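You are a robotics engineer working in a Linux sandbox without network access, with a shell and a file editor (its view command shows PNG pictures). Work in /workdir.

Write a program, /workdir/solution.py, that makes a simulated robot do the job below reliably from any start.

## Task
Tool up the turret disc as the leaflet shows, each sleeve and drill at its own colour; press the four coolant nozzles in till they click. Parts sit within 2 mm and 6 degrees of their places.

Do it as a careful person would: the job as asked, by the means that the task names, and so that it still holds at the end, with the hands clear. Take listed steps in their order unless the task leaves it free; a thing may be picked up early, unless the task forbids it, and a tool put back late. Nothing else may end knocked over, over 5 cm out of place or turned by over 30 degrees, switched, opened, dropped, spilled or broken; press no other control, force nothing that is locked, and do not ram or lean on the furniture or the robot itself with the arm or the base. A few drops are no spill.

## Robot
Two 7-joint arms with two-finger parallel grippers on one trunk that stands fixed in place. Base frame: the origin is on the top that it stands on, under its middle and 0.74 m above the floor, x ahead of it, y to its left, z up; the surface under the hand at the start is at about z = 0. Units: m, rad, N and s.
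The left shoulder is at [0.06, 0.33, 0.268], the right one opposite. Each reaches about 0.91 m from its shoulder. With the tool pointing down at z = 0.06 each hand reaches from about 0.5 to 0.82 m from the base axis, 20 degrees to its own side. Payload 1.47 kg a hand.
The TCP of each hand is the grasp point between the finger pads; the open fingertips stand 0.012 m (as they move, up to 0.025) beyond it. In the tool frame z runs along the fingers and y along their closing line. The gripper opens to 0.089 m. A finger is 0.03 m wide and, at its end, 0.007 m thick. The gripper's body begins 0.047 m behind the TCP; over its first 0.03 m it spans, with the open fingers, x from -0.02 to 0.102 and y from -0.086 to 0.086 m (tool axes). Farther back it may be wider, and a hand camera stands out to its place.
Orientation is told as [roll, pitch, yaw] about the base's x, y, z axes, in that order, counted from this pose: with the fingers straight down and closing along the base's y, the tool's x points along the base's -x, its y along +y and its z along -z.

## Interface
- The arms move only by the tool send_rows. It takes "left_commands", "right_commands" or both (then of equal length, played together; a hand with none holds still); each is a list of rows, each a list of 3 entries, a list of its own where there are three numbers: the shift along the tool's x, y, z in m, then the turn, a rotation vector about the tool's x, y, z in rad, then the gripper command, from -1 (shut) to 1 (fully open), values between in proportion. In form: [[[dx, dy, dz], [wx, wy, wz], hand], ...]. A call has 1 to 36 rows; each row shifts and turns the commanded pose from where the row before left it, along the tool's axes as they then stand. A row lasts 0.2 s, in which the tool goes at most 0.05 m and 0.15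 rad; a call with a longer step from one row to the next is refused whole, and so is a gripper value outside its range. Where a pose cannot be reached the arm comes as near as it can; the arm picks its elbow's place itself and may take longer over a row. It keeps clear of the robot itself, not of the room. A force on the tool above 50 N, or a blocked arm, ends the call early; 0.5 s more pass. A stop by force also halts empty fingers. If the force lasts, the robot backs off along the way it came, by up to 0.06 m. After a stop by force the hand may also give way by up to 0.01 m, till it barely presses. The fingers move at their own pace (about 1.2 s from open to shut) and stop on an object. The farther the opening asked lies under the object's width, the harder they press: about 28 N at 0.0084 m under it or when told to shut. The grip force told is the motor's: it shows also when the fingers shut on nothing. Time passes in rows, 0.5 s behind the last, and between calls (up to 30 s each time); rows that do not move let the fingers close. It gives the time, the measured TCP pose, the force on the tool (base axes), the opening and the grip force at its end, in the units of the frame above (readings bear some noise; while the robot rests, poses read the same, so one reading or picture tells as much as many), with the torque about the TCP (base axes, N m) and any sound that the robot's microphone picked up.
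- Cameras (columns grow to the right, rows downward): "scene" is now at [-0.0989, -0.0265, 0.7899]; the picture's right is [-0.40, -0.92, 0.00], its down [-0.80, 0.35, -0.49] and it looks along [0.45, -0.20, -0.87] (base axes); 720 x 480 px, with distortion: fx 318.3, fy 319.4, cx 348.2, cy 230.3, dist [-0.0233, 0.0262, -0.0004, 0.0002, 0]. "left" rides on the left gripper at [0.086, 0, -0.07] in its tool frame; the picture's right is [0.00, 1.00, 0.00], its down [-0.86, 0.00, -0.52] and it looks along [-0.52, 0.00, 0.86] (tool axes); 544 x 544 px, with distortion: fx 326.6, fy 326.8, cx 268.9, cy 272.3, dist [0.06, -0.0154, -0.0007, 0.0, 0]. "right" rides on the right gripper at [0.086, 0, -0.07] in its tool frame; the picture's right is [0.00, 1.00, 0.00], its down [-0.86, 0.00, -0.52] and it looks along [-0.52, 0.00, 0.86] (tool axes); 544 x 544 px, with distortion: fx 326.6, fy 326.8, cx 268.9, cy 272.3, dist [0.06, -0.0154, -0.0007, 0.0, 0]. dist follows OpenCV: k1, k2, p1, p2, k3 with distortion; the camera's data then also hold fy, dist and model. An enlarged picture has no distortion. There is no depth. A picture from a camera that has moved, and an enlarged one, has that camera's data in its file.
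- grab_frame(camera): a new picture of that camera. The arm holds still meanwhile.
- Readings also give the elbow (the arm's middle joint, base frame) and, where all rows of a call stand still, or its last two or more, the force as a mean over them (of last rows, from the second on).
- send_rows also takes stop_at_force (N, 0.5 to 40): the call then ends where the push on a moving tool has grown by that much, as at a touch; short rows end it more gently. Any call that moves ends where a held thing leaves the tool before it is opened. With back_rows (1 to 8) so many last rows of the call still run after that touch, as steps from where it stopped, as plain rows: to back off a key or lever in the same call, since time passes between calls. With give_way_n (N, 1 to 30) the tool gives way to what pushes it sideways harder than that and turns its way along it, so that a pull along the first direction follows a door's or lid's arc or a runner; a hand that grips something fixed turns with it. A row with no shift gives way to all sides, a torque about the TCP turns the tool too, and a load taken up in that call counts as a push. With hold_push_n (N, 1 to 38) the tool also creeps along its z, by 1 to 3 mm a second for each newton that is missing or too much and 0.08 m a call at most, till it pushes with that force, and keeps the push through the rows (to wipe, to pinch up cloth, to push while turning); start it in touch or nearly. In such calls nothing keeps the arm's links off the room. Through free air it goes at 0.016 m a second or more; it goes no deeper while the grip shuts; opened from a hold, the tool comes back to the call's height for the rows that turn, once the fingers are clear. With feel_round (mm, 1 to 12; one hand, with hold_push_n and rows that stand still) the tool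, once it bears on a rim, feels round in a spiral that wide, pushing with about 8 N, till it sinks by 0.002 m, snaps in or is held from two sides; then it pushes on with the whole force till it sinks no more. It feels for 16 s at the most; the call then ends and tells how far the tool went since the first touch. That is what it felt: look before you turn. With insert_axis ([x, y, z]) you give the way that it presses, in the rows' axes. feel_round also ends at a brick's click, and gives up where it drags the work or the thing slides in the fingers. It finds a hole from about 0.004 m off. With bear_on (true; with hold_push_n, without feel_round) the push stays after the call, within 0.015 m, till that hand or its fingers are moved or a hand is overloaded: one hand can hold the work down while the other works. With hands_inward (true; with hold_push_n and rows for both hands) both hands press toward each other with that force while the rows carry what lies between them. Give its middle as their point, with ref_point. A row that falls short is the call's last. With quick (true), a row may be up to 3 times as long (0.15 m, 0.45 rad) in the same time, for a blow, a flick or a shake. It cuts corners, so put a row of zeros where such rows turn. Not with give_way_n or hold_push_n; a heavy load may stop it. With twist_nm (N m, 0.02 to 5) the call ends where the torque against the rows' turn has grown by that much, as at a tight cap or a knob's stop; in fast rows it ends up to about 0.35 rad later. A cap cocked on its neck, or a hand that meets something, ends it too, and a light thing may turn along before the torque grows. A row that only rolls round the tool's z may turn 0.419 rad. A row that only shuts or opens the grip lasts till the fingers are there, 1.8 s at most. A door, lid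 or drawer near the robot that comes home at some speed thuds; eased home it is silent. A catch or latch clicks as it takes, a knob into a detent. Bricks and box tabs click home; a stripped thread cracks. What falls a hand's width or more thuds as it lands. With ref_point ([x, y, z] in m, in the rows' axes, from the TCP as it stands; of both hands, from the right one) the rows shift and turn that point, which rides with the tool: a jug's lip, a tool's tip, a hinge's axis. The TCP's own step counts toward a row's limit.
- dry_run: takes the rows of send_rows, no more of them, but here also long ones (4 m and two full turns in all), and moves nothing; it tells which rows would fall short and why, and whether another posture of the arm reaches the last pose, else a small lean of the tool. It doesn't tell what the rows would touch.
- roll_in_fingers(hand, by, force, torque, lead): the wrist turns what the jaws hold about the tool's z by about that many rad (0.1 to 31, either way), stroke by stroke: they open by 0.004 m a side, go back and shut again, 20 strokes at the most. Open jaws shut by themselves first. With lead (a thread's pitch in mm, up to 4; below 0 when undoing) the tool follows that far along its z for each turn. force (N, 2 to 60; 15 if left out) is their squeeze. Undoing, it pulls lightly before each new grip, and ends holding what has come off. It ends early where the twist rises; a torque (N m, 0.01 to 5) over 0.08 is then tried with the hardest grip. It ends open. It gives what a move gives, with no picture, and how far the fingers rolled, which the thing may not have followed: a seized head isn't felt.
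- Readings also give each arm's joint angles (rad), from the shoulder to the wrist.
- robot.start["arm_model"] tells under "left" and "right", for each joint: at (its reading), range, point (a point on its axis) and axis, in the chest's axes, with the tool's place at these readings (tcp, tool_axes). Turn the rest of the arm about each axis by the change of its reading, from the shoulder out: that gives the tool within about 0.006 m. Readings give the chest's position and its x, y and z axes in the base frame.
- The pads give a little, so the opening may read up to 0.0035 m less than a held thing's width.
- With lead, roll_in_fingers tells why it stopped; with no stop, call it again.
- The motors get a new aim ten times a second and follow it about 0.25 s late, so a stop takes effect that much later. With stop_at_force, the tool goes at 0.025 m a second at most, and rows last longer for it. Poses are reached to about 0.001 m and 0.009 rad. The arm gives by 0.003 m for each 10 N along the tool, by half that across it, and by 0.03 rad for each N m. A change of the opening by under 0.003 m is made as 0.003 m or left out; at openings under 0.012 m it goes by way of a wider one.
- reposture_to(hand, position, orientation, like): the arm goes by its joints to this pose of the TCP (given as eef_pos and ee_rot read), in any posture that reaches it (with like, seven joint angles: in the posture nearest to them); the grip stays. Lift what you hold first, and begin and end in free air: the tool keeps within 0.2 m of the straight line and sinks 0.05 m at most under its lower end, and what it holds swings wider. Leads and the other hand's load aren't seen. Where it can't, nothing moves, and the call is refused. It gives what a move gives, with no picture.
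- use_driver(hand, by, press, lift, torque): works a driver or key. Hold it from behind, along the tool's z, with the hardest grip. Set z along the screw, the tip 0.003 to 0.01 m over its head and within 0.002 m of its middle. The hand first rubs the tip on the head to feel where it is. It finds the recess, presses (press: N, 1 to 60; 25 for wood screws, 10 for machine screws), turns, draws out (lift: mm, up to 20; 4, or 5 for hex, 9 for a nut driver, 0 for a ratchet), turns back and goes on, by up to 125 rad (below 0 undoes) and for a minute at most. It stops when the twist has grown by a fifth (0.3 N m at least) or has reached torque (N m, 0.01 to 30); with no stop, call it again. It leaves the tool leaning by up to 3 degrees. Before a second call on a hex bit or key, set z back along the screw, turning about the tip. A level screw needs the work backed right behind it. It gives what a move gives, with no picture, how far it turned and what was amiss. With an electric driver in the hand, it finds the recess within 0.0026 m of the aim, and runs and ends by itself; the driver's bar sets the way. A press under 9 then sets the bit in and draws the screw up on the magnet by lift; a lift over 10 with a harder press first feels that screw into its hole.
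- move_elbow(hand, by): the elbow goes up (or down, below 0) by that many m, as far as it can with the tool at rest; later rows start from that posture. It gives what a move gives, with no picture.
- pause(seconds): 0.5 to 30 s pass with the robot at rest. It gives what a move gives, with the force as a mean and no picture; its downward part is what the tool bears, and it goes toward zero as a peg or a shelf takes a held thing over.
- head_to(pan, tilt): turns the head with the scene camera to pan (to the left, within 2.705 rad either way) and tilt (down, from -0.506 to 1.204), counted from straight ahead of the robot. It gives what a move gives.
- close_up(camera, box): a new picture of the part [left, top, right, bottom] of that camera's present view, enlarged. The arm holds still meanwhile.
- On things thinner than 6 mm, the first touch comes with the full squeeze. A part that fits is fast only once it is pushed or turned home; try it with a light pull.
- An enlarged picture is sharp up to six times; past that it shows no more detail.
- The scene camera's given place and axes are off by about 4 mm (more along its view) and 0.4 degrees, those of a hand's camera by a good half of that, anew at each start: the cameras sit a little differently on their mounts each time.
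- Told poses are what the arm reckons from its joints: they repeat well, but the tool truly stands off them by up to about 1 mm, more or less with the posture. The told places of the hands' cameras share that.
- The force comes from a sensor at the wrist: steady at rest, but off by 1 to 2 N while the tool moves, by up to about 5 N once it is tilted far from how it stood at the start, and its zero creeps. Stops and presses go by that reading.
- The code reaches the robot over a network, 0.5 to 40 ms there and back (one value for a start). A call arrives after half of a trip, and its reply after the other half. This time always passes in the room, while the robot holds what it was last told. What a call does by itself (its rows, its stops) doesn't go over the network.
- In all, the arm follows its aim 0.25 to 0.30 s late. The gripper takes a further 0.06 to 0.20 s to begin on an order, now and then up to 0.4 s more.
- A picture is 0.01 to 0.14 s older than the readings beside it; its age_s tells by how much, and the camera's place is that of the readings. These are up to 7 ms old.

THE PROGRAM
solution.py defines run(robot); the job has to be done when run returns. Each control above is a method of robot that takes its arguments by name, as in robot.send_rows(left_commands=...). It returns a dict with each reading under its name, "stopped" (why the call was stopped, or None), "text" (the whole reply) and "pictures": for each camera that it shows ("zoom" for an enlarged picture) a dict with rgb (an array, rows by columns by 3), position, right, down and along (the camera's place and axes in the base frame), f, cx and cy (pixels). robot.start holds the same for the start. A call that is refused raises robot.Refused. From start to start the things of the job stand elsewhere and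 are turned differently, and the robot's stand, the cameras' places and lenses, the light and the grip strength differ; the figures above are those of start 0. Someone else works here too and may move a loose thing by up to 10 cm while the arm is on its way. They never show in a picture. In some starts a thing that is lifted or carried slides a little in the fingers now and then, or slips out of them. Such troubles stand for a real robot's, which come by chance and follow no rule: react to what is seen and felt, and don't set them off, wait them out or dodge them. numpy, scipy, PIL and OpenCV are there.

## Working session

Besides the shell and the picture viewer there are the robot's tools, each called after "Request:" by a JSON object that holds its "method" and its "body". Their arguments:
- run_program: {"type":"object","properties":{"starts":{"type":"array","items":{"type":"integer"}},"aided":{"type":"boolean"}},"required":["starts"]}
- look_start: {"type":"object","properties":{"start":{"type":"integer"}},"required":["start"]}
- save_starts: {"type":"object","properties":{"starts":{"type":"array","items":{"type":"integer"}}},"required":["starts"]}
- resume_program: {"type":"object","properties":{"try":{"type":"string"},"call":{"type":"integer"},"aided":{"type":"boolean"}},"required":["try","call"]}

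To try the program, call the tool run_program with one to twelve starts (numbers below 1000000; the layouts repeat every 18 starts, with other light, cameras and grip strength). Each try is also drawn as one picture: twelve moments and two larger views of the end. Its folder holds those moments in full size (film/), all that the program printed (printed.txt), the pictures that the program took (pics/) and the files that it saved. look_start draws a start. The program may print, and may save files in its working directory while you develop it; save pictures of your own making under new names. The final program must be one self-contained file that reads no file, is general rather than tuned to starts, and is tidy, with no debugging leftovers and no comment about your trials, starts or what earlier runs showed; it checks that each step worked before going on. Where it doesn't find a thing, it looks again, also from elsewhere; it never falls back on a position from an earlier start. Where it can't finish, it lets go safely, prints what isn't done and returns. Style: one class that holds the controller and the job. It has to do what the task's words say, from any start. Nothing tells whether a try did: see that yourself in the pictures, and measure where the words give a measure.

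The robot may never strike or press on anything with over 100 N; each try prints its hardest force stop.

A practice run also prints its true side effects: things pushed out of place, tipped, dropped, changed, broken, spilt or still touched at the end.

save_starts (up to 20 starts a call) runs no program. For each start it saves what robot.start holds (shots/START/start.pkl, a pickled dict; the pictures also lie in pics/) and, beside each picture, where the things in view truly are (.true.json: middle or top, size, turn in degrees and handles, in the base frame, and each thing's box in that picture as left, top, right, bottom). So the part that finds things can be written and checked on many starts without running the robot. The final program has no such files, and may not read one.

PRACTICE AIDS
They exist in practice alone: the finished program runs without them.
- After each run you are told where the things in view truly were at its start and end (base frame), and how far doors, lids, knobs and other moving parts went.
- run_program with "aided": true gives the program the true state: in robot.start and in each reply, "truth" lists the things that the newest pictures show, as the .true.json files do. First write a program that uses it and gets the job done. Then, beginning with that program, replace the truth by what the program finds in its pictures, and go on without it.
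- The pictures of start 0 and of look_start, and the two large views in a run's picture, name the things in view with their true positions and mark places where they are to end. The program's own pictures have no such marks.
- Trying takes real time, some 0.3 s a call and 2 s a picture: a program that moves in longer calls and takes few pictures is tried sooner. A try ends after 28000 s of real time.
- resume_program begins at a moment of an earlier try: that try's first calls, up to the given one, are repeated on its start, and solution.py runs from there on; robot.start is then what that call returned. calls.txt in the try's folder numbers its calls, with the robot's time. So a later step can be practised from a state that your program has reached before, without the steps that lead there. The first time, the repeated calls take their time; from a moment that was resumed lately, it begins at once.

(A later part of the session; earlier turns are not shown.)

```bash
cd /workdir && sed -n 420,860p job.py
```

```text
        x, y = self.shoulder[self.hand][:2] + distance * np.array([np.cos(bearing), np.sin(bearing)])
        return frame((x, y, z), tool_axes(bearing + twist, tilt, roll))

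    def sweep(self, places):
        poses = []
        for a, b in zip(places, places[1:]):
            change = np.asarray(b) - a
            length = np.linalg.norm(change[:3] * (max(a[1], b[1]), 1, 1))
            turn = np.hypot(abs(change[0] + change[3]) + 0.5 * abs(change[4]), np.hypot(*change[4:]))
            count = int(max(length / 0.04, turn / 0.14)) + 1
            poses += [self.from_polar(a + change * (i + 1) / count) for i in range(count)]
        return poses

    def in_reach(self, poses, keep=()):
        """Asks the robot whether it could pass these poses, thinned out but for those to keep."""
        spread = np.linspace(0, len(poses) - 1, min(len(poses), 35 - len(keep))).round().astype(int)
        rows = self.rows_through(poses[i] for i in sorted({*spread, *keep, len(poses) - 1}))
        try:
            text = self.robot.dry_run(**rows)["text"]
        except self.robot.Refused:
            return False
        if "fall short" in text:
            self.note(text)
        return "fall short" not in text

    def posture(self, poses, hand=None):
        """About how far the wrist is from the shoulder, and how far the tool is bent down from the forearm."""
        poses = np.asarray(poses)
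        along = poses[..., :3, 2]
        arm = poses[..., :3, 3] - 0.247 * along - self.shoulder[hand or self.hand]
        ahead, out = (arm * along).sum(-1), np.hypot(arm[..., 0], arm[..., 1])
        stretch = np.hypot(ahead, np.linalg.norm(arm - ahead[..., None] * along, axis=-1) - 0.076)
        pitch = np.arctan2(-along[..., 2], (arm * along)[..., :2].sum(-1) / out)
        forearm = (np.arccos(np.clip((stretch ** 2 + 0.0347) / (0.7024 * stretch), -1, 1)) + 0.2225
                   - np.arctan2(arm[..., 2] - 0.076 * np.cos(pitch), out - 0.076 * np.sin(pitch)))
        return stretch, pitch - forearm

    @staticmethod
    def slack(part, in_hand):
        """How far a part may yet slide down in the fingers."""
        tips = moved(inverse(in_hand), (0, 0, fingertip(part.grip.width)))[2]
        return max(part.shape.tips + part.shape.hold - tips, 0.002)

    def outline(self, opening, part=None, in_hand=None):
        """Points all over the gripper and the part in it, also where that may slide to, in the tool frame."""
        points = [box_points(box, 0.008 if box[5] > -0.035 else 0.02) for box in gripper_boxes(opening)]
        if part:
            body = part.shape.points
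            points += [moved(in_hand, body), moved(in_hand, body - (0, 0, self.slack(part, in_hand)))]
        return np.vstack(points)

    def clearance(self, poses, points, without=(), things=None):
        """The least gap between those points, carried through the poses, and these things or all that stands about."""
        cloud = np.vstack([moved(pose, points) for pose in poses])
        least = min(cloud[:, 2].min(), 0.03)
        for thing in things or [*self.fixtures.values(), *self.parts, *self.columns]:
            if thing is self.held or thing.pose is None or any(thing is other for other in without):
                continue
            corners = moved(thing.pose, thing.shape.corners)
            near = cloud[((cloud > corners.min(0) - least) & (cloud < corners.max(0) + least)).all(1)]
            if len(near):
                local = moved(inverse(thing.pose), near)
                least = min([least] + [(local @ p[:, :3].T + p[:, 3]).max(1).min() for p in thing.shape.planes])
            if least < -0.005:
                break
        return least

    def routes(self, start, goal, points, without=()):
        """Clear ways between two polar places, lowest first."""
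        ends = min(self.clearance([self.from_polar(place)], points, without) for place in (start, goal))
        need = min(0.018, 0.8 * ends)
        low = max(start[2], goal[2])
        for rise, pull in itertools.product((0, 0.03, 0.06, 0.1, 0.15, 0.22), (False, True)):
            over = [np.r_[place[:2], low + rise, place[3:]] for place in (start, goal)]
            if pull:
                for place in over:
                    place[1], place[4:] = np.clip(place[1], 0.27, 0.55), 0
            poses = self.sweep([start, *over, goal])
            stretch, bend = self.posture(poses)
            if (stretch.max() < 0.648 and bend.min() >= min(0.2, bend[0], bend[-1])
                    and self.clearance(poses, points, without) >= need):
                yield poses

    def try_travel(self, goal):
        points = self.outline(self.width(), self.held, self.in_hand)
        for poses in itertools.islice(self.routes(self.polar_now(), self.polar(goal), points), 4):
            if self.in_reach(poses):
                self.follow(poses + [goal])
                return True
        return False

    def travel(self, goal):
        if not self.try_travel(goal):
            raise Trouble("there is no clear way")

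    def rise(self):
        """Lifts the hand over everything on the table."""
        start = self.polar_now()
        if start[2] < 0.33:
            top = np.r_[start[0], np.clip(start[1], 0.27, 0.55), 0.35, start[3:]]
            self.follow(self.sweep([start, start + (0, 0, 0.02, 0, 0, 0), top]))

    def unwind(self):
        """Brings the arm back to its plain posture, elbow over the shoulder, if it has wound far from that."""
        joints = self.readings[self.hand + "_joint angles"]
        if max(abs(joints[2]), abs(joints[4])) < 1.5 and joints[5] > 0.1:
            return
        with contextlib.suppress(Trouble):
            self.rise()
        bearing, _, height, twist = self.polar(self.tool())[:4]
        side = 1 if self.hand == "right" else -1
        for twist in (np.clip(twist, 1, 2 * PI - 1), PI, PI / 2, 3 * PI / 2) if height > 0.3 else ():
            with contextlib.suppress(self.robot.Refused):
                self.readings = self.robot.reposture_to(
                    hand=self.hand, position=self.from_polar((bearing, 0.4, 0.42, 0, 0, 0))[:3, 3].tolist(),
                    orientation=[0.0, 0.0, float(wrapped(bearing + twist))],
                    like=[float(side * bearing), -0.2, 0.0, 1.7, 0.0, 1.6, float(side * (PI - twist))])
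                self.note("unwound", joints, self.readings[self.hand + "_joint angles"], self.readings["stopped"])
                self.aim[self.hand] = self.tool()
                self.check_hold(self.readings["stopped"])
                return

    def park(self):
        """Takes the hand aside, with the elbow up."""
        self.unwind()
        self.rise()
        start = self.polar_now()
        aside = np.array([1.3 if self.hand == "left" else -1.3, 0.33, 0.38, np.clip(start[3], 1, 2 * PI - 1), 0, 0])
        self.follow(self.sweep([start, aside]))
        self.readings = self.robot.move_elbow(hand=self.hand, by=0.3)
        self.aim[self.hand] = self.tool()

    def hands(self):
        return sorted(HANDS, key=lambda hand: hand != self.hand)

    def switch(self, hand):
        """Makes this the working hand, with the other one out of its way."""
        if hand != self.hand:
            self.park()
            self.hand = hand

    def use(self, hand):
        self.switch(hand)
        if hand not in self.calibrated:
            self.calibrate()

    # ------------------------------------------------------------ seeing

    def look(self, points=None):
        """A picture of the whole view, or enlarged round these points."""
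        lens, tool = self.lens[self.hand], self.tool()
        size = lens["rgb"].shape[0]
        view = Record(eye=tool @ self.mount[self.hand], f=lens["f"], centre=np.array([lens["cx"], lens["cy"]]),
                      tool=tool, opening=self.width())
        box = [0, 0, size, size]
        if points is not None:
            uv = np.clip(project(view, points), 0, size)
            side = int(np.clip(np.ptp(uv, axis=0).max(), size / 5, size))
            left, top = np.clip((uv.min(0) + uv.max(0) - side) / 2, 0, size - side).astype(int)
            box = [int(left), int(top), int(left) + side, int(top) + side]
        picture = self.robot.close_up(camera=self.hand, box=box)["pictures"]["zoom"]
        view.f, view.centre = picture["f"], np.array([picture["cx"], picture["cy"]])
        view.rgb = picture["rgb"].astype(np.float32)
        view.image = cv2.GaussianBlur(view.rgb, (0, 0), 0.7) * (120 / max(np.percentile(view.rgb, 75), 20))
        return view

    @staticmethod
    def around(pose, half, z0=0.0, z1=0.0):
        return moved(pose, prism(polygon(half, 8), z0, z1))

    def unhidden(self, view, points, things=None):
        """Which points lie in the picture with nothing before them, of these things or of all that is known."""
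        uv = project(view, points)
        seen = ((uv > 6) & (uv < len(view.rgb) - 7)).all(1)
        blinds = [(view.tool, [box_planes(box) for box in gripper_boxes(view.opening)[:-1]], 0.0015)]
        blinds += [(thing.pose, thing.shape.planes, -0.0002)
                   for thing in things or [*self.fixtures.values(), *self.parts] if thing.pose is not None]
        for pose, solids, margin in blinds:
            eye, local = moved(inverse(pose), view.eye[:3, 3]), moved(inverse(pose), points)
            nearly = 1 - 0.002 / np.linalg.norm(local - eye, axis=1)
            for planes in solids:
                outside = planes[:, :3] @ eye + planes[:, 3] - margin
                rate = (local - eye) @ planes[:, :3].T
                cross = -outside / np.where(np.abs(rate) < 1e-9, 1e-9, rate)
                enter = np.where(rate < 0, cross, 0).max(1)
                leave = np.minimum(np.where(rate >= 0, cross, 1).min(1), nearly)
                seen &= enter >= leave
        return seen

    def edges_in(self, view, things, blinds=None):
        """The edges and the sides of turned sections that this view shows of the things."""
        found = []
        for thing in things:
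            eye = moved(inverse(thing.pose), view.eye[:3, 3])
            edges = [thing.shape.edges]
            for r0, z0, r1, z1 in thing.shape.turned:
                share = (r0 + (r1 - r0) * (eye[2] - z0) / (z1 - z0)) / max(np.hypot(*eye[:2]), 1e-6)
                for sign in (-1, 1) if abs(share) < 0.9 else ():
                    angle = np.arctan2(eye[1], eye[0]) + sign * np.arccos(share)
                    out = np.array([np.cos(angle), np.sin(angle)])
                    edges.append(line_edge((*out * r0, z0), (*out * r1, z1)))
            found.append(moved_edges(thing.pose, np.vstack(edges)))
        edges = np.vstack(found)
        return edges[self.unhidden(view, edges[:, :3], blinds)]

    @staticmethod
    def linearise(view, edges, pivot):
        """Where the edges lie in the picture, their normals, and how they move with a nudge about the pivot."""
        uv = project(view, edges[:, :3])
        along = project(view, edges[:, :3] + 1e-4 * edges[:, 3:]) - uv
        normal = along[:, ::-1] * (1, -1) / np.linalg.norm(along, axis=1, keepdims=True)
        local = moved(inverse(pivot), edges[:, :3])
        slopes = [(project(view, moved(pivot @ nudge(step), local)) - uv) / 1e-5 for step in 1e-5 * np.eye(6)]
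        return uv, normal, np.stack(slopes, -1)

    def scan(self, sights, pivot, span):
        """The nudge within the span that lays the edges on most contrast in their views, from coarse to fine."""
        best, span = np.zeros(6), np.array(span, float)
        while True:
            pose = pivot @ nudge(best)
            lines = [self.linearise(view, moved_edges(pose @ inverse(pivot), edges[::len(edges) // 350 + 1]), pose)
                     for view, edges in sights]
            pixels = span * np.max([np.sqrt((slopes ** 2).sum(1).mean(0)) for _, _, slopes in lines], 0)
            scale = 1.0
            while np.prod(2 * np.round(pixels / scale) + 1) > 5000:
                scale *= 1.2
            counts = np.round(pixels / scale).astype(int)
            pitch = span / np.maximum(counts, 1)
            steps = np.array(list(itertools.product(*[range(-n, n + 1) for n in counts]))) * pitch
            score = sum(edginess(sample(contrast(view.image, scale), uv + np.einsum("nij,kj->kni", slopes, steps)),
                                 normal).mean(1) for (view, _), (uv, normal, slopes) in zip(sights, lines))
            best = step_of(nudge(best) @ nudge(steps[score.argmax()]))
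            if scale == 1.0:
                return best
            span = np.where(counts > 0, np.minimum(1.6 * pitch, 0.7 * span), span)

    @staticmethod
    def offsets(view, uv, normal, window):
        """For each edge point, how far along its normal the picture has an edge, and whether it has one."""
        steps = np.arange(-window - 1, window + 1.01, 0.5)
        line = uv[:, None] + normal[:, None] * steps[:, None]
        aside = normal[:, None, ::-1] * (1, -1)
        profile = sum(sample(view.image, line + shift * aside) for shift in (-1.5, 0, 1.5)) / 3
        change = np.linalg.norm(profile[:, 2:] - profile[:, :-2], axis=2)
        before, here, after = change[:, :-2], change[:, 1:-1], change[:, 2:]
        peaks = np.where((here >= before) & (here > after), here, 0)
        index = np.arange(len(uv)), peaks.argmax(1)
        between = 0.5 * (before - after)[index] / np.minimum((before - 2 * here + after)[index], -1e-6)
        return steps[2:-2][index[1]] + 0.5 * np.clip(between, -1, 1), peaks[index] > 3.5

    def fit(self, views, things, pivot, span, doubt):
        """Moves the things as one onto their edges in the views; gives the share of edges that agree.

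        span is how far to search, doubt how far each of the six freedoms is likely to be off,
        both about the pivot.
        """
        total = np.zeros(6)
        for window in (None, 3.0, 2.0, 1.5, 1.5):
            sights = [(view, edges) for view in views if len(edges := self.edges_in(view, things)) >= 25]
            if not sights:
                return 0.0
            if window is None:
                step = self.scan(sights, pivot, span)
            else:
                rows = []
                for view, edges in sights:
                    uv, normal, slopes = self.linearise(view, edges, pivot)
                    rows.append((*self.offsets(view, uv, normal, window), np.einsum("ni,nij->nj", normal, slopes)))
                offset, found, rates = map(np.concatenate, zip(*rows))
                step, stiff = np.zeros(6), 1 / np.square(doubt)
                for _ in range(5):
                    weighted = rates.T * found / (1 + ((offset - rates @ step) / (0.3 * window)) ** 2)
                    step = np.linalg.solve(weighted @ rates + np.diag(stiff), weighted @ offset - stiff * total)
            change = pivot @ nudge(step) @ inverse(pivot)
            for thing in things:
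                thing.pose = change @ thing.pose
            total, pivot = total + step, pivot @ nudge(step)
        agree = float((found & (np.abs(offset - rates @ step) < 1.0)).mean())
        self.note("fit", things[0].name, len(offset), round(agree, 2), np.round(total * 1000, 2))
        return agree

    def group(self, fixture):
        return [fixture] + [part for part in self.parts if part.on is fixture]

    def fit_or_keep(self, view, things, pivot, span, doubt, enough):
        """Gives the agreement of a fit if that is enough; else it leaves the things as they were and gives 0."""
        before = [thing.pose for thing in things]
        agree = self.fit([view], things, pivot, span, doubt)
        if agree >= enough:
            return agree
        for thing, pose in zip(things, before):
            thing.pose = pose
        return 0.0

    def relocate(self, fixture, pose):
        change = pose @ inverse(fixture.pose)
        for thing in self.group(fixture):
            thing.pose = change @ thing.pose

    def measure(self, view, fixture, local, span=0.004, enough=FAINT):
        """Measures a fixture with all that is on it, best at a place given in its own frame."""
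        turn = 0.002 if fixture.name == "disc" and span < 0.01 else min(0.12, 8 * span)
        yaw = yaw_of(fixture.pose @ local)
        agree = self.fit_or_keep(view, self.group(fixture), fixture.pose @ local, (span, span, 0, 0, 0, turn),
                                 (2 * span, 2 * span, 0.001, 0.002, 0.002, turn), enough)
        at = fixture.pose @ local
        self.relocate(fixture, upright(*at[:3, 3], yaw if turn < 0.01 else yaw_of(at)) @ inverse(local))
        return agree

    # ------------------------------------------------------------ finding the things

    def pattern(self, name, pitch):
        """How a fixture looks from above, and the height at which to compare it."""
        half, z = {"disc": ((0.1, 0.1), HUB_TOP), "rack": ((0.07, 0.135), 0.032),
                   "block": ((0.065, 0.145), BLOCK_TOP)}.get(name, ((0.06, 0.15), 0.052))
        x, y = np.meshgrid(*[np.arange(-round(h / pitch), round(h / pitch) + 1) * pitch for h in half])
        image = np.full((*x.shape, 3), PAINT["steel" if name == "disc" else "table"], np.float32)

        def spot(centre, radius, paint):
            image[np.hypot(x - centre[0], y - centre[1]) < radius] = PAINT[paint]

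        if name == "disc":
            spot((0, 0), 0.073, "hub")
            for number in range(1, 9):
                spot(station_pose(number)[:2, 3], 0.01, "hole")
            for colour, number in COLOUR_STATIONS.items():
                spot(station_pose(number, NOZZLE_CIRCLE)[:2, 3], 0.013, colour)
        elif name in CARRIERS:
            image[(abs(x) < 0.04) & (abs(y) < 0.13)] = PAINT["carrier"]
            for slot, kind in zip(CARRIER_SLOTS, CARRIERS[name]):
                spot((0, slot), 0.017 if kind == "stopper" else 0.024, kind)
        else:
            image[(abs(x) < (0.05 if name == "rack" else 0.035)) & (abs(y) < 0.115)] = PAINT["wood"]
            for slot, colour in zip(RACK_SLOTS, SLEEVES):
                if name == "rack":
                    spot((SLEEVE_ROW, slot), 0.017, colour)
                else:
                    spot((0, slot), 0.007, "print")
        for part in self.parts:
            if part.home.name == name and part.on is not part.home and part.pose is not None:
                spot(part.slot[:2, 3], 0.025, "carrier" if name in CARRIERS else "wood")
                spot(part.slot[:2, 3], part.shape.turned[0][0], "hole")
        return cv2.GaussianBlur(colour_features(image), (0, 0), 1.0), z

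    def spot_fixture(self, view, name, near=None):
        """The best match of a fixture's colours in a wide view, anywhere or near a pose: its likeness and pose."""
        pitch = 0.006
        pattern, z = self.pattern(name, pitch)
        features = cv2.GaussianBlur(colour_features(view.rgb), (0, 0), 2.0)
        features -= np.median(features, axis=(0, 1))
        if near is None:
            middle = view.eye[:3, 3] + view.eye[:3, 2] * (z - view.eye[2, 3]) / view.eye[2, 2]
            halves, yaws = (0.54, 0.54), np.arange(0, 2 * PI, PI / 30)
        else:
            middle = np.r_[near[:2, 3], z]
            halves, yaws = (0.2, 0.28), yaw_of(near) + np.arange(-10, 11) * PI / 30
        grid = np.stack(np.meshgrid(*[np.arange(-half, half, pitch) for half in halves], [0.0]), -1)[:, :, 0]
        best = (-1.0, None)
        for yaw in yaws:
            plane = upright(*middle, yaw)
            uv = project(view, moved(plane, grid)).astype(np.float32)
            above = cv2.remap(features, uv[..., 0], uv[..., 1], cv2.INTER_LINEAR)
            above += np.random.default_rng(0).normal(0, 0.04, above.shape).astype(np.float32)
            _, likeness, _, (column, line) = cv2.minMaxLoc(cv2.matchTemplate(above, pattern, cv2.TM_CCOEFF_NORMED))
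            if likeness > best[0]:
                x, y, _ = moved(plane, grid[line + pattern.shape[0] // 2, column + pattern.shape[1] // 2])
                best = (likeness, upright(x, y, 0, yaw))
        return best

    def spot_leaflet(self, views):
        """The leaflet's pose, from its eight drawings; it faces the robot from behind the disc."""
        across, up = (g.ravel() for g in np.meshgrid(np.linspace(-0.2, 0.2, 33), np.linspace(0.03, 0.85, 19)))
        inked = np.hypot((across % 0.102 - 0.051) / 0.046, np.minimum(abs(up - 0.2), abs(up - 0.64)) / 0.135) < 1
        ink = inked * np.where((across > 0) & (up < 0.4) | (across < -0.1) & (up > 0.4), 1.0, 0.55)
        face = np.c_[across, -0.094 + 0.15 * up, 0.262 * up]
        shades = [cv2.GaussianBlur(colour_features(view.rgb)[..., 0], (0, 0), 3.0) for view in views]

        def likeness(poses):
            cloud = np.array([moved(pose, face) for pose in poses])
            scores = []
            for view, shade in zip(views, shades):
                uv = project(view, cloud)
                seen = ((uv > 0) & (uv < len(shade))).all(2) & (uv[..., 1] < 0.6 * len(shade))
                count = np.maximum(seen.sum(1, keepdims=True), 1)
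                a, b = ((v - (v * seen).sum(1, keepdims=True) / count) * seen for v in (-sample(shade, uv)[..., 0], ink))
                scores.append((a * b).sum(1) / np.sqrt((a * a).sum(1) * (b * b).sum(1) + 1e-6) * seen.mean(1) ** 0.5)
            return np.max(scores, 0)

        best = self.fixtures["disc"].pose @ upright(-0.26, 0, 0, PI / 2)
        for shift, turn, count in ((0.18, 0.5, 9), (0.02, 0.06, 4)):
            shifts = np.linspace(-shift, shift, 2 * count + 1)
            poses = [best @ upright(x, y, 0, yaw) for x in shifts for y in shifts[2:-2] for yaw in np.linspace(-turn, turn, 9)]
            scores = likeness(poses)
            best = poses[scores.argmax()]
        return scores.max(), best

    def stock(self, name, pose):
        """Enters a fixture with the parts that it holds."""
        fixture = self.fixtures[name] = Record(name=name, shape=self.shapes[name], pose=pose, inspected=False, draws=0)
        slots = []
        if name in CARRIERS:
            slots = [(kind, upright(0, y, CARRIER_TOP)) for kind, y in zip(CARRIERS[name], CARRIER_SLOTS)]
        elif name == "rack":
            slots = [("nozzle", upright(NOZZLE_ROW, y, RACK_TOP)) for y in RACK_SLOTS]
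            slots += [(colour + " sleeve", upright(SLEEVE_ROW, y, RACK_TOP)) for colour, y in zip(SLEEVES, RACK_SLOTS)]
        elif name == "block":
            slots = [("green drill", upright(0, y, DRILL_FOOT)) for y in RACK_SLOTS]
        self.parts += [Record(name=kind, shape=self.shapes[kind], pose=pose @ slot, on=fixture, home=fixture, slot=slot,
                              seat=None, last=None, grip=None, failed=[]) for kind, slot in slots]

    def find_free_spots(self, views):
        """Places where the views show bare table all round, the nearest to the disc first."""
        patch = np.vstack([level(polygon(radius, int(radius * 1500) + 1), 0) for radius in np.arange(0, 0.085, 0.004)])
        disc, spots = self.fixtures["disc"].pose, []
        grid = [moved(disc, (x, y, 0)) for x, y in itertools.product(np.arange(-0.6, 0.61, 0.04), repeat=2)]
        for view in views:
            features = cv2.GaussianBlur(colour_features(view.rgb), (0, 0), 1.5)
            marks = np.abs(features - cv2.GaussianBlur(features, (0, 0), 4.0)).max(2, keepdims=True)
            table = np.median(features, axis=(0, 1))
            for spot in grid:
                uv = project(view, spot + patch)[None]
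                if (uv.min() > 0 and uv.max() < len(marks) and sample(marks, uv).max() < 0.035
                        and np.abs(sample(features, uv) - table).mean((0, 1)).max() < 0.15):
                    spots.append(spot)
        for spot in sorted(spots, key=lambda spot: np.linalg.norm(spot - disc[:3, 3])):
            handy = any(0.3 < self.polar(frame(spot), hand)[1] < 0.56 for hand in HANDS)
            if handy and all(np.linalg.norm(spot - other) > 0.1 for other in self.free_spots):
                self.free_spots.append(spot)

    def survey_views(self):
        """Wide views from above: first where the hands work, then farther round."""
        stops = [("left", -0.6, 0.42), ("right", -0.9, 0.42), ("right", -0.1, 0.42), ("right", 0.7, 0.42),
                 ("right", 0.5, 0.25), ("right", -0.4, 0.25), ("right", 0.2, 0.52), ("left", -1.0, 0.3),
                 ("left", 0.1, 0.42), ("left", 0.9, 0.42)]
        for hand, bearing, distance in stops:
            self.switch(hand)
            self.rise()
            self.follow(self.sweep([self.polar_now(), np.array([bearing, distance, 0.46, PI / 2, 0.2, 0])]))
            yield self.look()

    def survey(self):
```

```bash
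cd /workdir && sed -n 860,1310p job.py
```

```text
    def survey(self):
        names = ["disc", *RACKS]
        best, views = {name: (0.0, None) for name in names}, []
        for view in self.survey_views():
            views.append(view)
            for name in names:
                found = self.spot_fixture(view, name)
                self.note("spot", name, round(found[0], 2), np.round(step_of(found[1]), 3)[[0, 1, 5]])
                best[name] = max(best[name], found, key=lambda match: match[0])
            if len(views) >= 4 and min(likeness for likeness, _ in best.values()) > 0.7:
                break
        missing = [name for name in names if best[name][0] < 0.55]
        if missing:
            raise Lost("these were not found: " + ", ".join(missing))
        for name in names:
            self.stock(name, best[name][1])
        likeness, pose = self.spot_leaflet(views)
        self.note("leaflet", likeness, np.round(step_of(pose), 3))
        if likeness > 0.3:
            self.stock("leaflet", pose)
        self.find_free_spots(views)
        self.note("free", np.round(self.free_spots, 2).tolist())
        self.switch(min(HANDS, key=lambda hand: self.polar(best["disc"][1], hand)[1]))

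    def view_from(self, point, distance, yaw):
        """Brings the camera to face a point, with that yaw of the tool; gives whether that could be had."""
        axes = tool_axes(yaw, 0)
        goal = frame(point - axes @ moved(self.mount[self.hand], (0, -0.1 * distance, distance)), axes)
        place = self.polar(goal)
        return (0.25 < place[3] < 2 * PI - 0.25 and place[1] > 0.18 and self.posture(goal)[0] < 0.635
                and self.clearance([goal], self.outline(self.width(), self.held, self.in_hand)) > 0.02
                and self.try_travel(goal))

    def sightings(self, fixture):
        """Measurements of a fixture from side after side, best across its length: agreement, pose and view.

        A rack that was measured before, or that is not seen at once, may have been moved, so
        it is also looked for by its colours.
        """
        top, known = upright(z=fixture.shape.top), fixture.pose
        half_x, half_y = np.add(fixture.shape.half, 0.025)
        corners = level(rectangle(-half_x, half_x, -half_y, half_y), fixture.shape.top)
        across, bearing = yaw_of(known), self.polar(known)[0]
        doubtful = fixture.inspected
        for yaw in sorted((across + turn for turn in np.arange(8) * PI / 4),
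                          key=lambda yaw: 3 * abs(np.sin(yaw - across)) - np.cos(yaw - bearing)):
            if not self.view_from(moved(known, top[:3, 3]), 0.32, yaw):
                continue
            guesses, found = [known], []
            if doubtful:
                guesses.append(self.spot_fixture(self.look(), fixture.name, known)[1])
                self.note("respot", fixture.name, np.round(step_of(inverse(guesses[0]) @ guesses[1]), 3))
            for guess in guesses:
                self.relocate(fixture, guess)
                view = self.look(moved(guess, corners))
                found.append((self.measure(view, fixture, top, 0.02), fixture.pose, view))
            self.relocate(fixture, known)
            yield max(found, key=lambda match: match[0])
            doubtful = True

    def inspect(self, fixture):
        """Takes the first clear sighting of a fixture, or else the best one; gives whether there was any."""
        known, faint = fixture.pose, []

        def adopted(pose, view):
            self.relocate(fixture, pose)
            if self.tell_colours(view, fixture):
                fixture.inspected = True
                return True
            self.relocate(fixture, known)
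            return False

        for agree, pose, view in self.sightings(fixture):
            if agree > CLEAR and adopted(pose, view):
                return True
            faint += [(agree, pose, view)] * (agree > 0)
        return any(adopted(pose, view) for _, pose, view in sorted(faint, key=lambda match: -match[0]))

    def examine(self, fixture, hands=None):
        for hand in hands or self.hands():
            self.use(hand)
            if self.inspect(fixture):
                return
        raise Trouble(f"the {fixture.name} could not be measured")

    def tell_colours(self, view, fixture):
        kind = {"rack": "sleeve", "block": "drill"}.get(fixture.name)
        if not kind or fixture.inspected:
            return True
        parts = [part for part in self.group(fixture) if part.name.endswith(kind)]
        features = colour_features(view.rgb)
        bright = features[features[..., 0] > np.percentile(features[..., 0], 70)]
        grey = np.median(bright[:, 1:], axis=0)
        misfit = []
        for part in parts:
            spots = level(polygon(0.013, 12), FLANGE)
            if kind == "drill":
                toward = moved(inverse(part.pose), view.eye[:3, 3])[:2]
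                spots = np.array([(*toward * 0.0065 / np.linalg.norm(toward), z) for z in (0.042, 0.043, 0.044)])
            tint = np.median(sample(features, project(view, moved(part.pose, spots))), axis=0)[1:] - grey
            wanted = np.array([colour_features(PAINT[colour])[1:] for colour in DRILLS])
            misfit.append(np.abs(wrapped(np.arctan2(*wanted.T) - np.arctan2(*tint))))
        order = linear_sum_assignment(misfit)[1]
        self.note("colours", np.round(misfit, 2).tolist())
        if np.array(misfit)[range(len(parts)), order].max() > 0.6:
            return False
        for part, index in zip(parts, order):
            part.name = f"{list(DRILLS)[index]} {kind}"
            part.shape = self.shapes[part.name]
        return True

    def calibrate(self):
        """Finds how the camera sits on the hand, from views of the disc with the wrist turned."""
        disc = self.fixtures["disc"]
        top = upright(z=HUB_TOP)
        if not self.inspect(disc):
            raise Trouble("the disc could not be measured")
        marks = level(np.vstack([polygon(0.09, 8), polygon(0.045, 4)]), HUB_TOP)
        centre = self.polar(disc.pose)
        records = []
        for height, twist, tilt in ((0.30, 0.6, 0.3), (0.19, 0.6, 0), (0.19, 2.3, 0), (0.19, 4.0, 0), (0.19, 5.7, 0),
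                                    (0.30, 5.7, 0), (0.30, 4.0, 0.3), (0.30, 2.3, 0)):
            goal = self.from_polar((centre[0], min(centre[1], 0.6), height, twist, tilt, 0))
            if self.clearance([goal], self.outline(self.width())) < 0.02 or not self.try_travel(goal):
                continue
            view = self.look(self.around(disc.pose @ top, 0.11))
            things = self.group(disc)
            before = [thing.pose for thing in things]
            if self.fit([view], things, disc.pose @ top, (0.008, 0.008, 0, 0, 0, 0.03), [0.01] * 3 + [0.03] * 3) > 0.4:
                shown = marks[self.unhidden(view, moved(disc.pose, marks))]
                records.append((view, shown, project(view, moved(disc.pose, shown))))
            for thing, pose in zip(things, before):
                thing.pose = pose
        if len(records) < 3:
            raise Trouble("the camera could not be calibrated")
        mount = self.mount[self.hand]
        doubt = np.array([0.002] * 3 + [0.005] * 3 + [0.02, 0.02, 0.0006, 0.002, 0.002, 0.1])

        def misfit(x):
            errors = [x / doubt]
            for view, shown, uv in records:
                view.eye = view.tool @ mount @ nudge(x[:6])
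                errors.append((project(view, moved(pose @ nudge(x[6:]), shown)) - uv).ravel() / view.f / 0.002)
            return np.concatenate(errors)

        pose = upright(*disc.pose[:2, 3], 0, yaw_of(disc.pose))
        result = least_squares(misfit, np.zeros(12), x_scale=doubt)
        self.note("calibrated", len(records), np.round(result.x * 1000, 2), np.round(result.fun[12:].std(), 3))
        self.mount[self.hand] = mount @ nudge(result.x[:6])
        self.relocate(disc, pose @ nudge(result.x[6:] * (1, 1, 1, 0, 0, 1)))
        self.calibrated.add(self.hand)

    # ------------------------------------------------------------ finding a part that fell

    def templates(self, shape, pitch):
        """A part's edges from all sides: its turn before the camera, and rows of direction, row and column."""
        view = Record(eye=frame((0, 0, 2), DOWN), f=0.3 / pitch, centre=np.full(2, 200.0), rgb=np.zeros((400, 400)),
                      tool=upright(z=3), opening=0)
        blind = Record(shape=shape, pose=None)
        step = min(2.2 * pitch / np.linalg.norm(shape.edges[:, :3] - shape.middle, axis=1).max(), 0.25)
        for polar in np.arange(0.1, PI, 0.22):
            for azimuth in np.linspace(0, 2 * PI, int(26 * np.sin(polar)) + 1 if shape.keyed else 1, endpoint=False):
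                turn = Rotation.from_euler("zy", [azimuth, polar])
                blind.pose = view.eye @ frame((0, 0, 0.3), turn.as_matrix()) @ frame(-shape.middle)
                uv, normal, _ = self.linearise(view, self.edges_in(view, [blind], [blind]), blind.pose)
                angles = np.arctan2(normal[:, 1], normal[:, 0])
                _, keep = np.unique(np.round(np.c_[uv / 2.5, angles % PI / 0.8]), axis=0, return_index=True)
                for roll in np.arange(0, 2 * PI, step):
                    points = (uv[keep] - view.centre) @ (1, 1j) * np.exp(1j * roll)
                    pixels = np.round(np.c_[(angles[keep] + roll) * 8 / PI, points.imag, points.real]).astype(int)
                    yield polar, Rotation.from_euler("z", roll) * turn, pixels

    def unexplained(self, view, normals, reach):
        """For each normal, a mask of the pixels that are not within reach of such an edge of a known thing."""
        edges = self.edges_in(view, [thing for thing in (*self.fixtures.values(), *self.parts) if thing.pose is not None])
        uv, across, _ = self.linearise(view, edges, np.eye(4))
        masks = []
        for normal in normals:
            mask = np.ones(view.rgb.shape[:2], np.uint8)
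            columns, lines = uv[np.abs(across @ normal) > 0.9].round().astype(int).T
            mask[lines, columns] = 0
            masks.append((cv2.distanceTransform(mask, cv2.DIST_L2, 3) > reach).astype(np.float32))
        return masks

    def guesses(self, view, part, point):
        """Poses near a point at which the part's edges match the view, the best few for each way it may lean."""
        pitch = 0.001 if part.shape.grips[0].width < 0.02 else 0.002
        size, margin = int(0.12 / pitch), 36
        reach = (np.arange(size + 2 * margin) - margin - size // 2) * pitch
        grid = np.stack(np.meshgrid(reach, reach, [0.0]), -1)[:, :, 0]
        eye = view.eye[:3, 3]
        normals = [np.array([np.cos(angle), np.sin(angle)]) for angle in np.arange(8) * PI / 8]
        unknown = self.unexplained(view, normals, 4.5 * view.f * pitch)
        axes = Rotation.align_vectors([point - eye], [view.eye[:3, 2]])[0].as_matrix() @ view.eye[:3, :3]
        planes = [frame(eye + axes[:, 2] * (z - eye[2]) / axes[2, 2], axes) for z in point[2] + np.array([-0.03, 0, 0.035])]
        smooth = cv2.GaussianBlur(view.image, (0, 0), 1.2 * view.f * pitch)
        maps = np.zeros((8, len(planes), *grid.shape[:2]), np.uint16)
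        for depth, plane in enumerate(planes):
            uv = project(view, moved(plane, grid))
            products = contrast(sample(smooth, uv), 1.0)
            for way, normal in enumerate(normals):
                edges = cv2.dilate(edginess(products * sample(unknown[way], uv), normal), np.ones((3, 3)))
                maps[way, depth] = 200 * cv2.GaussianBlur(edges, (0, 0), 0.8)
        matches = {}
        for polar, turn, pixels in self.templates(part.shape, pitch):
            score = sum(maps[way % 8, :, y:y + size, x:x + size] for way, y, x in pixels + (0, margin, margin))
            depth, y, x = np.unravel_index(score.argmax(), score.shape)
            centre = moved(planes[depth], grid[y + margin, x + margin])
            matches.setdefault(polar, []).append(((score.max() / 200 - 0.3 * len(pixels)) / len(pixels) ** 0.5, centre, turn))
        poses = []
        for group in matches.values():
            kept = []
            for score, centre, turn in sorted(group, key=lambda match: -match[0]):
                if score < 0.5 or len(kept) == 3:
                    break
                if all(np.linalg.norm(centre - c) > 0.04 or (turn * t.inv()).magnitude() > 0.5 for c, t in kept):
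                    kept.append((centre, turn))
                    aside = Rotation.align_vectors([centre - eye], [axes[:, 2]])[0].as_matrix()
                    poses.append(frame(centre, aside @ axes @ turn.as_matrix()) @ frame(-part.shape.middle))
        return poses

    def rests(self, part):
        """Whether a loose part, at its pose, touches something and is inside nothing."""
        shape, rim = part.shape, part.shape.sunk - part.shape.stem
        cores = np.array([solid.mean(0) for solid in shape.solids])
        return (self.clearance([part.pose], cores[cores[:, 2] > rim], [part]) > -0.001
                and self.clearance([part.pose], shape.corners[shape.corners[:, 2] >= rim], [part]) > -0.004
                and self.clearance([part.pose], shape.corners, [part]) < 0.004)

    def settle(self, views, part, pose):
        """Fits a loose part from a guess made in the first view; gives the evidence, the agreement and the pose."""
        part.pose, shape = pose, part.shape
        along = Rotation.align_vectors([moved(pose, shape.middle) - views[0].eye[:3, 3]], [(0, 0, 1)])[0].as_matrix()
        for seen, span in ((views[:1], (0.002, 0.002, 0.02, 0.15, 0.15, 0.1)),
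                           (views, (0.001, 0.001, 0.03, 0.1, 0.1, 0))):
            pivot = frame(moved(part.pose, shape.middle), along)
            agree = self.fit(seen, [part], pivot, span, (0.003, 0.003, 0.03, 0.2, 0.2, 0.2))
            if agree < 0.3:
                break
        shown = sum(len(self.edges_in(view, [part])) for view in views) / len(views) / len(shape.edges)
        pose, rests = part.pose, self.rests(part)
        if rests and agree > 0.4:
            agree = np.mean([self.agreement(view, part, pose) for view in views])
        part.pose = None
        return (agree - 0.35) * shown * rests, agree, pose

    def agreement(self, view, part, pose):
        """How well a view shows a lost part at a pose, give or take what the camera's place may be off."""
        part.pose = pose
        agree = self.fit([view], [part], frame(moved(pose, part.shape.middle)), (0.0015, 0.0015, 0.0015, 0, 0, 0),
                         (0.001, 0.001, 0.001, 0.005, 0.005, 0.005))
        part.pose = None
        return agree

    def views_of(self, point, half, turn):
        """Enlarged pictures of a place from two sides, as far as the hand can have them."""
        views = []
        for yaw in self.polar(frame(point))[0] + turn + np.array([2, 6, 1, 5, 3, 7, 0, 4]) * PI / 4:
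            if (len(views) < 2 and all(abs(wrapped(yaw - yaw_of(view.tool))) > 1.3 for view in views)
                    and self.view_from(point, 0.3, yaw)):
                views.append(self.look(self.around(frame(point), half)))
        return views

    def spot_part(self, part, place):
        """The part's pose if it lies near that place and new views bear that out."""
        over_disc = np.linalg.norm(place - self.fixtures["disc"].pose[:2, 3]) < 0.12
        point = np.r_[place, 0.11 if over_disc else 0.05]
        self.unwind()
        views = self.views_of(point, 0.115, 0)
        if len(views) < 2:
            return None
        seats = [fixture.pose @ local for fixture, local in ((part.home, part.slot), (self.fixtures["disc"], part.seat))
                 if local is not None and np.linalg.norm((fixture.pose @ local)[:2, 3] - place) < 0.07]
        for seat in seats:
            if not part.shape.keyed and all(self.agreement(view, part, seat) > 0.6 for view in views):
                return seat
        found = [self.settle(views, part, pose) for pose in (part.last, *seats)]
        if not any(evidence > 0.2 and agree > 0.78 for evidence, agree, _ in found):
            found += [self.settle(order, part, pose)
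                      for order in (views, views[::-1]) for pose in self.guesses(order[0], part, point)]
        evidence, agree, pose = max(found, key=lambda match: match[0])
        self.note("spotted", part.name, np.round(point, 3), round(evidence, 2), round(agree, 2), np.round(step_of(pose), 3))
        if evidence < 0.08:
            return None
        middle = pose @ frame(part.shape.middle)
        views = self.views_of(middle[:3, 3], 0.07, PI / 4)
        if len(views) < 2:
            return None
        turns = [(0, 0, 0), (PI, 0, 0), *0.25 * np.eye(3)[:2], *-0.25 * np.eye(3)[:2]]
        turns += [(0, 0, turn) for turn in np.arange(1, 8) * PI / 4 if part.shape.keyed]
        found = [self.settle(views, part, middle @ nudge([0, 0, 0, *turn]) @ frame(-part.shape.middle))
                 for turn in turns]
        evidence, agree, pose = max(found, key=lambda match: match[0])
        self.note("confirmed", round(evidence, 2), round(agree, 2), np.round(step_of(pose), 3), round(pose[2, 2], 2))
        return pose if evidence > 0.12 and agree > 0.6 else None

    def search(self, part):
        """Looks for a part, first where it was last known and in its slot, then farther and farther round."""
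        self.opening[self.hand] = OPEN
        for fixture in self.fixtures.values():
            if fixture.name in RACKS and np.linalg.norm(fixture.pose[:2, 3] - part.last[:2, 3]) < 0.2:
                self.examine(fixture)
        shifts = [0.085 * np.array(shift) for shift in itertools.product(range(-3, 4), repeat=2)]
        places = [part.last[:2, 3] + shift for shift in sorted(shifts, key=np.linalg.norm)[:37]]
        slot = part.home.pose @ part.slot
        if np.linalg.norm(slot[:2, 3] - places[0]) > 0.03:
            places.insert(1, slot[:2, 3])
        for hand in self.hands():
            self.use(hand)
            for place in places:
                part.pose = self.spot_part(part, place)
                if part.pose is not None:
                    if not part.shape.keyed:
                        part.pose = part.pose @ upright(yaw=np.arctan2(part.pose[2, 1], part.pose[2, 0]))
                    miss = inverse(slot) @ part.pose
                    if self.stands_in(part, slot) and miss[2, 3] < 0.004:
                        part.on, part.pose = part.home, slot @ upright(yaw=yaw_of(miss))
                    return
        raise Lost(f"the {part.name} is nowhere to be seen")

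    @staticmethod
    def stands_in(part, seat):
        miss = inverse(seat) @ part.pose
        return np.hypot(*miss[:2, 3]) < 0.0025 and miss[2, 2] > 0.995 and miss[2, 3] < part.shape.sunk - 0.001

    def lose_track(self, part):
        """Notes that a part has to be looked for before the work on it goes on."""
        part.last = self.tool() @ self.in_hand if part is self.held else part.pose
        part.pose = part.on = self.held = None

    # ------------------------------------------------------------ planning a move

    @staticmethod
    def hover_height(part):
        """How far from its grasp the hand stands to look at a part, and how far it lifts it."""
        return max(0.06, part.shape.sunk + part.shape.hold + 0.012)

    @staticmethod
    def pad_depth(part, grasps, direction):
        """How far the pads keep along a direction in the part's frame, at the least."""
        tip = fingertip(part.grip.width)
        corners = np.array([(x, 0, z, 1) for x in (-0.015, 0.015) for z in (tip, tip - 0.04)])
        return (np.asarray(direction) @ grasps[..., :3, :] @ corners.T).min(-1)

    def shortfall(self, part, grasps):
        """How far over its seat a part has to be let go, so that the fingertips stay clear."""
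        return np.maximum(part.shape.sunk - part.shape.stem + 0.0015 - self.pad_depth(part, grasps, (0, 0, 1)), 0)

    def grasps(self, part, stage):
        """Groups of grasps, the handiest group first: the tool's poses in the part's frame, and their drawbacks.

        The part's grip is set to that of each group in turn.
        """
        shape = part.shape
        if part is self.held:
            if part.grip.stage <= stage:
                yield inverse(self.in_hand)[None], np.zeros(1)
            return
        part.grip = shape.grips[0]
        for tilts in ((0,), (0.1, -0.1), (0.2, -0.2), (0.4, -0.4)) if part.pose[2, 2] > 0.98 else ():
            turn, tilt = np.array(list(itertools.product(part.grip.turns, tilts))).T
            grasps = np.array([frame((0, 0, shape.tips + 0.015 * abs(np.sin(b))), tool_axes(a, b))
                               for a, b in zip(turn, tilt)])
            yield backed(grasps, fingertip(part.grip.width)), 0.3 * np.abs(np.sin(turn)) * shape.keyed
        for part.grip in [grip for grip in shape.grips if grip.stage <= stage and stage > 0]:
            yield self.slanted_grasps(part)

    def slanted_grasps(self, part):
        """Grasps from all round on a part that leans or lies, with any bit of the pads."""
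        grip, grasps, drawbacks = part.grip, [], []
        for turn, tilt in itertools.product(grip.turns, np.radians(np.arange(-180, 180, 12))):
            axes = tool_axes(turn, tilt)
            closing, pointing = part.pose[2, :3] @ axes[:, 1:]
            if pointing < -0.3 and abs(closing) < (0.8 if part.shape.keyed else 0.3):
                for centre, across, deep in itertools.product(grip.centres, (0, 0.006, -0.006, 0.011, -0.011),
                                                              (0.004, 0.008, 0.014)):
                    grasps.append(frame(centre - axes @ (across, 0, fingertip(grip.width) - deep), axes))
                    drawbacks.append(0.005 / min(0.015 - abs(across), deep))
        grasps = np.reshape(grasps, (-1, 4, 4))
        depths = (inverse(grasps)[:, 2, :3] @ part.shape.corners.T).min(1) + inverse(grasps)[:, 2, 3]
        fits = (self.pad_depth(part, grasps, grip.beyond[:3]) >= grip.beyond[3]) & (depths > -0.04)
        return grasps[fits], np.array(drawbacks)[fits]

    def twist(self, poses, hand):
        x, y = np.moveaxis(poses[..., :2, 3] - self.shoulder[hand][:2], -1, 0)
        return (yaw_of(poses) - np.arctan2(y, x)) % (2 * PI)

    def strain(self, poses, hand):
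        """How ill these poses suit the arm; infinite where they cannot be had."""
        stretches, bends = self.posture([poses, raised(poses, 0.07), backed(poses, 0.07)], hand)
        most, least, bend, twist = stretches.max(0), stretches.min(0), bends.min(0), self.twist(poses, hand)
        distance, wrist = (np.linalg.norm(pose[..., :2, 3] - self.shoulder[hand][:2], axis=-1)
                           for pose in (poses, backed(poses, 0.2)))
        possible = ((most < 0.646) & (least > 0.136) & (wrist > 0.15) & (abs(twist - PI) < PI - 0.15) & (bend > 0.2)
                    & (poses[..., 2, 2] < -0.25))
        excesses = (60 * (most - 0.62), 60 * (0.16 - least), 30 * (0.2 - wrist), abs(twist - PI) - 2.4,
                    5 * (0.4 - bend), 15 * (0.24 - distance) * np.maximum(np.cos(twist), 0))
        return np.where(possible, np.maximum(excesses, 0).sum(0) + 3 * (1 + poses[..., 2, 2]) ** 2, np.inf)

    def crowding(self, pose, part, points):
        """The want of room at a pose where the hand takes or leaves a part, and on the way there."""
        room = self.clearance([pose], points, [part])
        if room < 0.001:
            return np.inf
        ways = [raised] if pose[2, 2] < -0.999 else [raised, backed]
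        above = self.clearance([way(pose, length) for way in ways for length in (0.015, 0.045, 0.08)], points, [part])
        return np.inf if above < 0.001 else 0.002 / room + 0.003 / above

    def takes(self, part, grasps, costs, hand, points):
        """For each direction of the tool, the best of these grasps that the hand can have: (cost, grasp)."""
        if part is self.held:
            return list(zip(costs, grasps))
        poses, best = part.pose @ grasps, {}
        costs = costs + self.strain(poses, hand)
        for failed in part.failed:
            costs[np.abs((poses - failed) * (1, 1, 1, 20)).max((1, 2)) < 0.08] = np.inf
        for index in np.argsort(costs):
            key = tuple(grasps[index, :3, :3].round(2).ravel())
            least = best.get(key, [np.inf])[0]
            if costs[index] < least and (cost := costs[index] + self.crowding(poses[index], part, points)) < least:
                best[key] = cost, grasps[index]
        return list(best.values())

    def ranked(self, part, takes, goal, hand, points):
        """Pairs of a grasp and a place of the goal, the best first."""
        pairs, queue, crowdings = [], [], {}
        for cost, grasp in takes:
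            twist = self.twist(part.pose @ grasp, hand)
            places = raised(goal.places, self.shortfall(part, grasp) * (goal.stage == 1))
            puts = goal.on.pose @ places @ grasp
            swings = abs(twist - self.twist(puts, hand)) + abs(twist - self.twist(self.aim[hand], hand))
            for total, place in zip(cost + self.strain(puts, hand) + 0.05 * swings, places):
                if total < np.inf:
                    queue.append((total, len(pairs), False))
                    pairs.append((grasp, place))
        heapq.heapify(queue)
        while queue:
            total, index, complete = heapq.heappop(queue)
            grasp, place = pairs[index]
            if complete:
                yield grasp, place
                continue
            put = raised(goal.on.pose @ place @ grasp, self.shortfall(part, grasp) * (goal.stage == 0))
            key = tuple((put.round(3) + 0.0).ravel())
            if key not in crowdings:
                crowdings[key] = self.crowding(put, part, points)
            if crowdings[key] < np.inf:
                heapq.heappush(queue, (total + crowdings[key], index, True))

    def options(self, part, goal, hand):
        """Ways for a hand to take the part to a goal, the best first: (grasp, place)."""
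```

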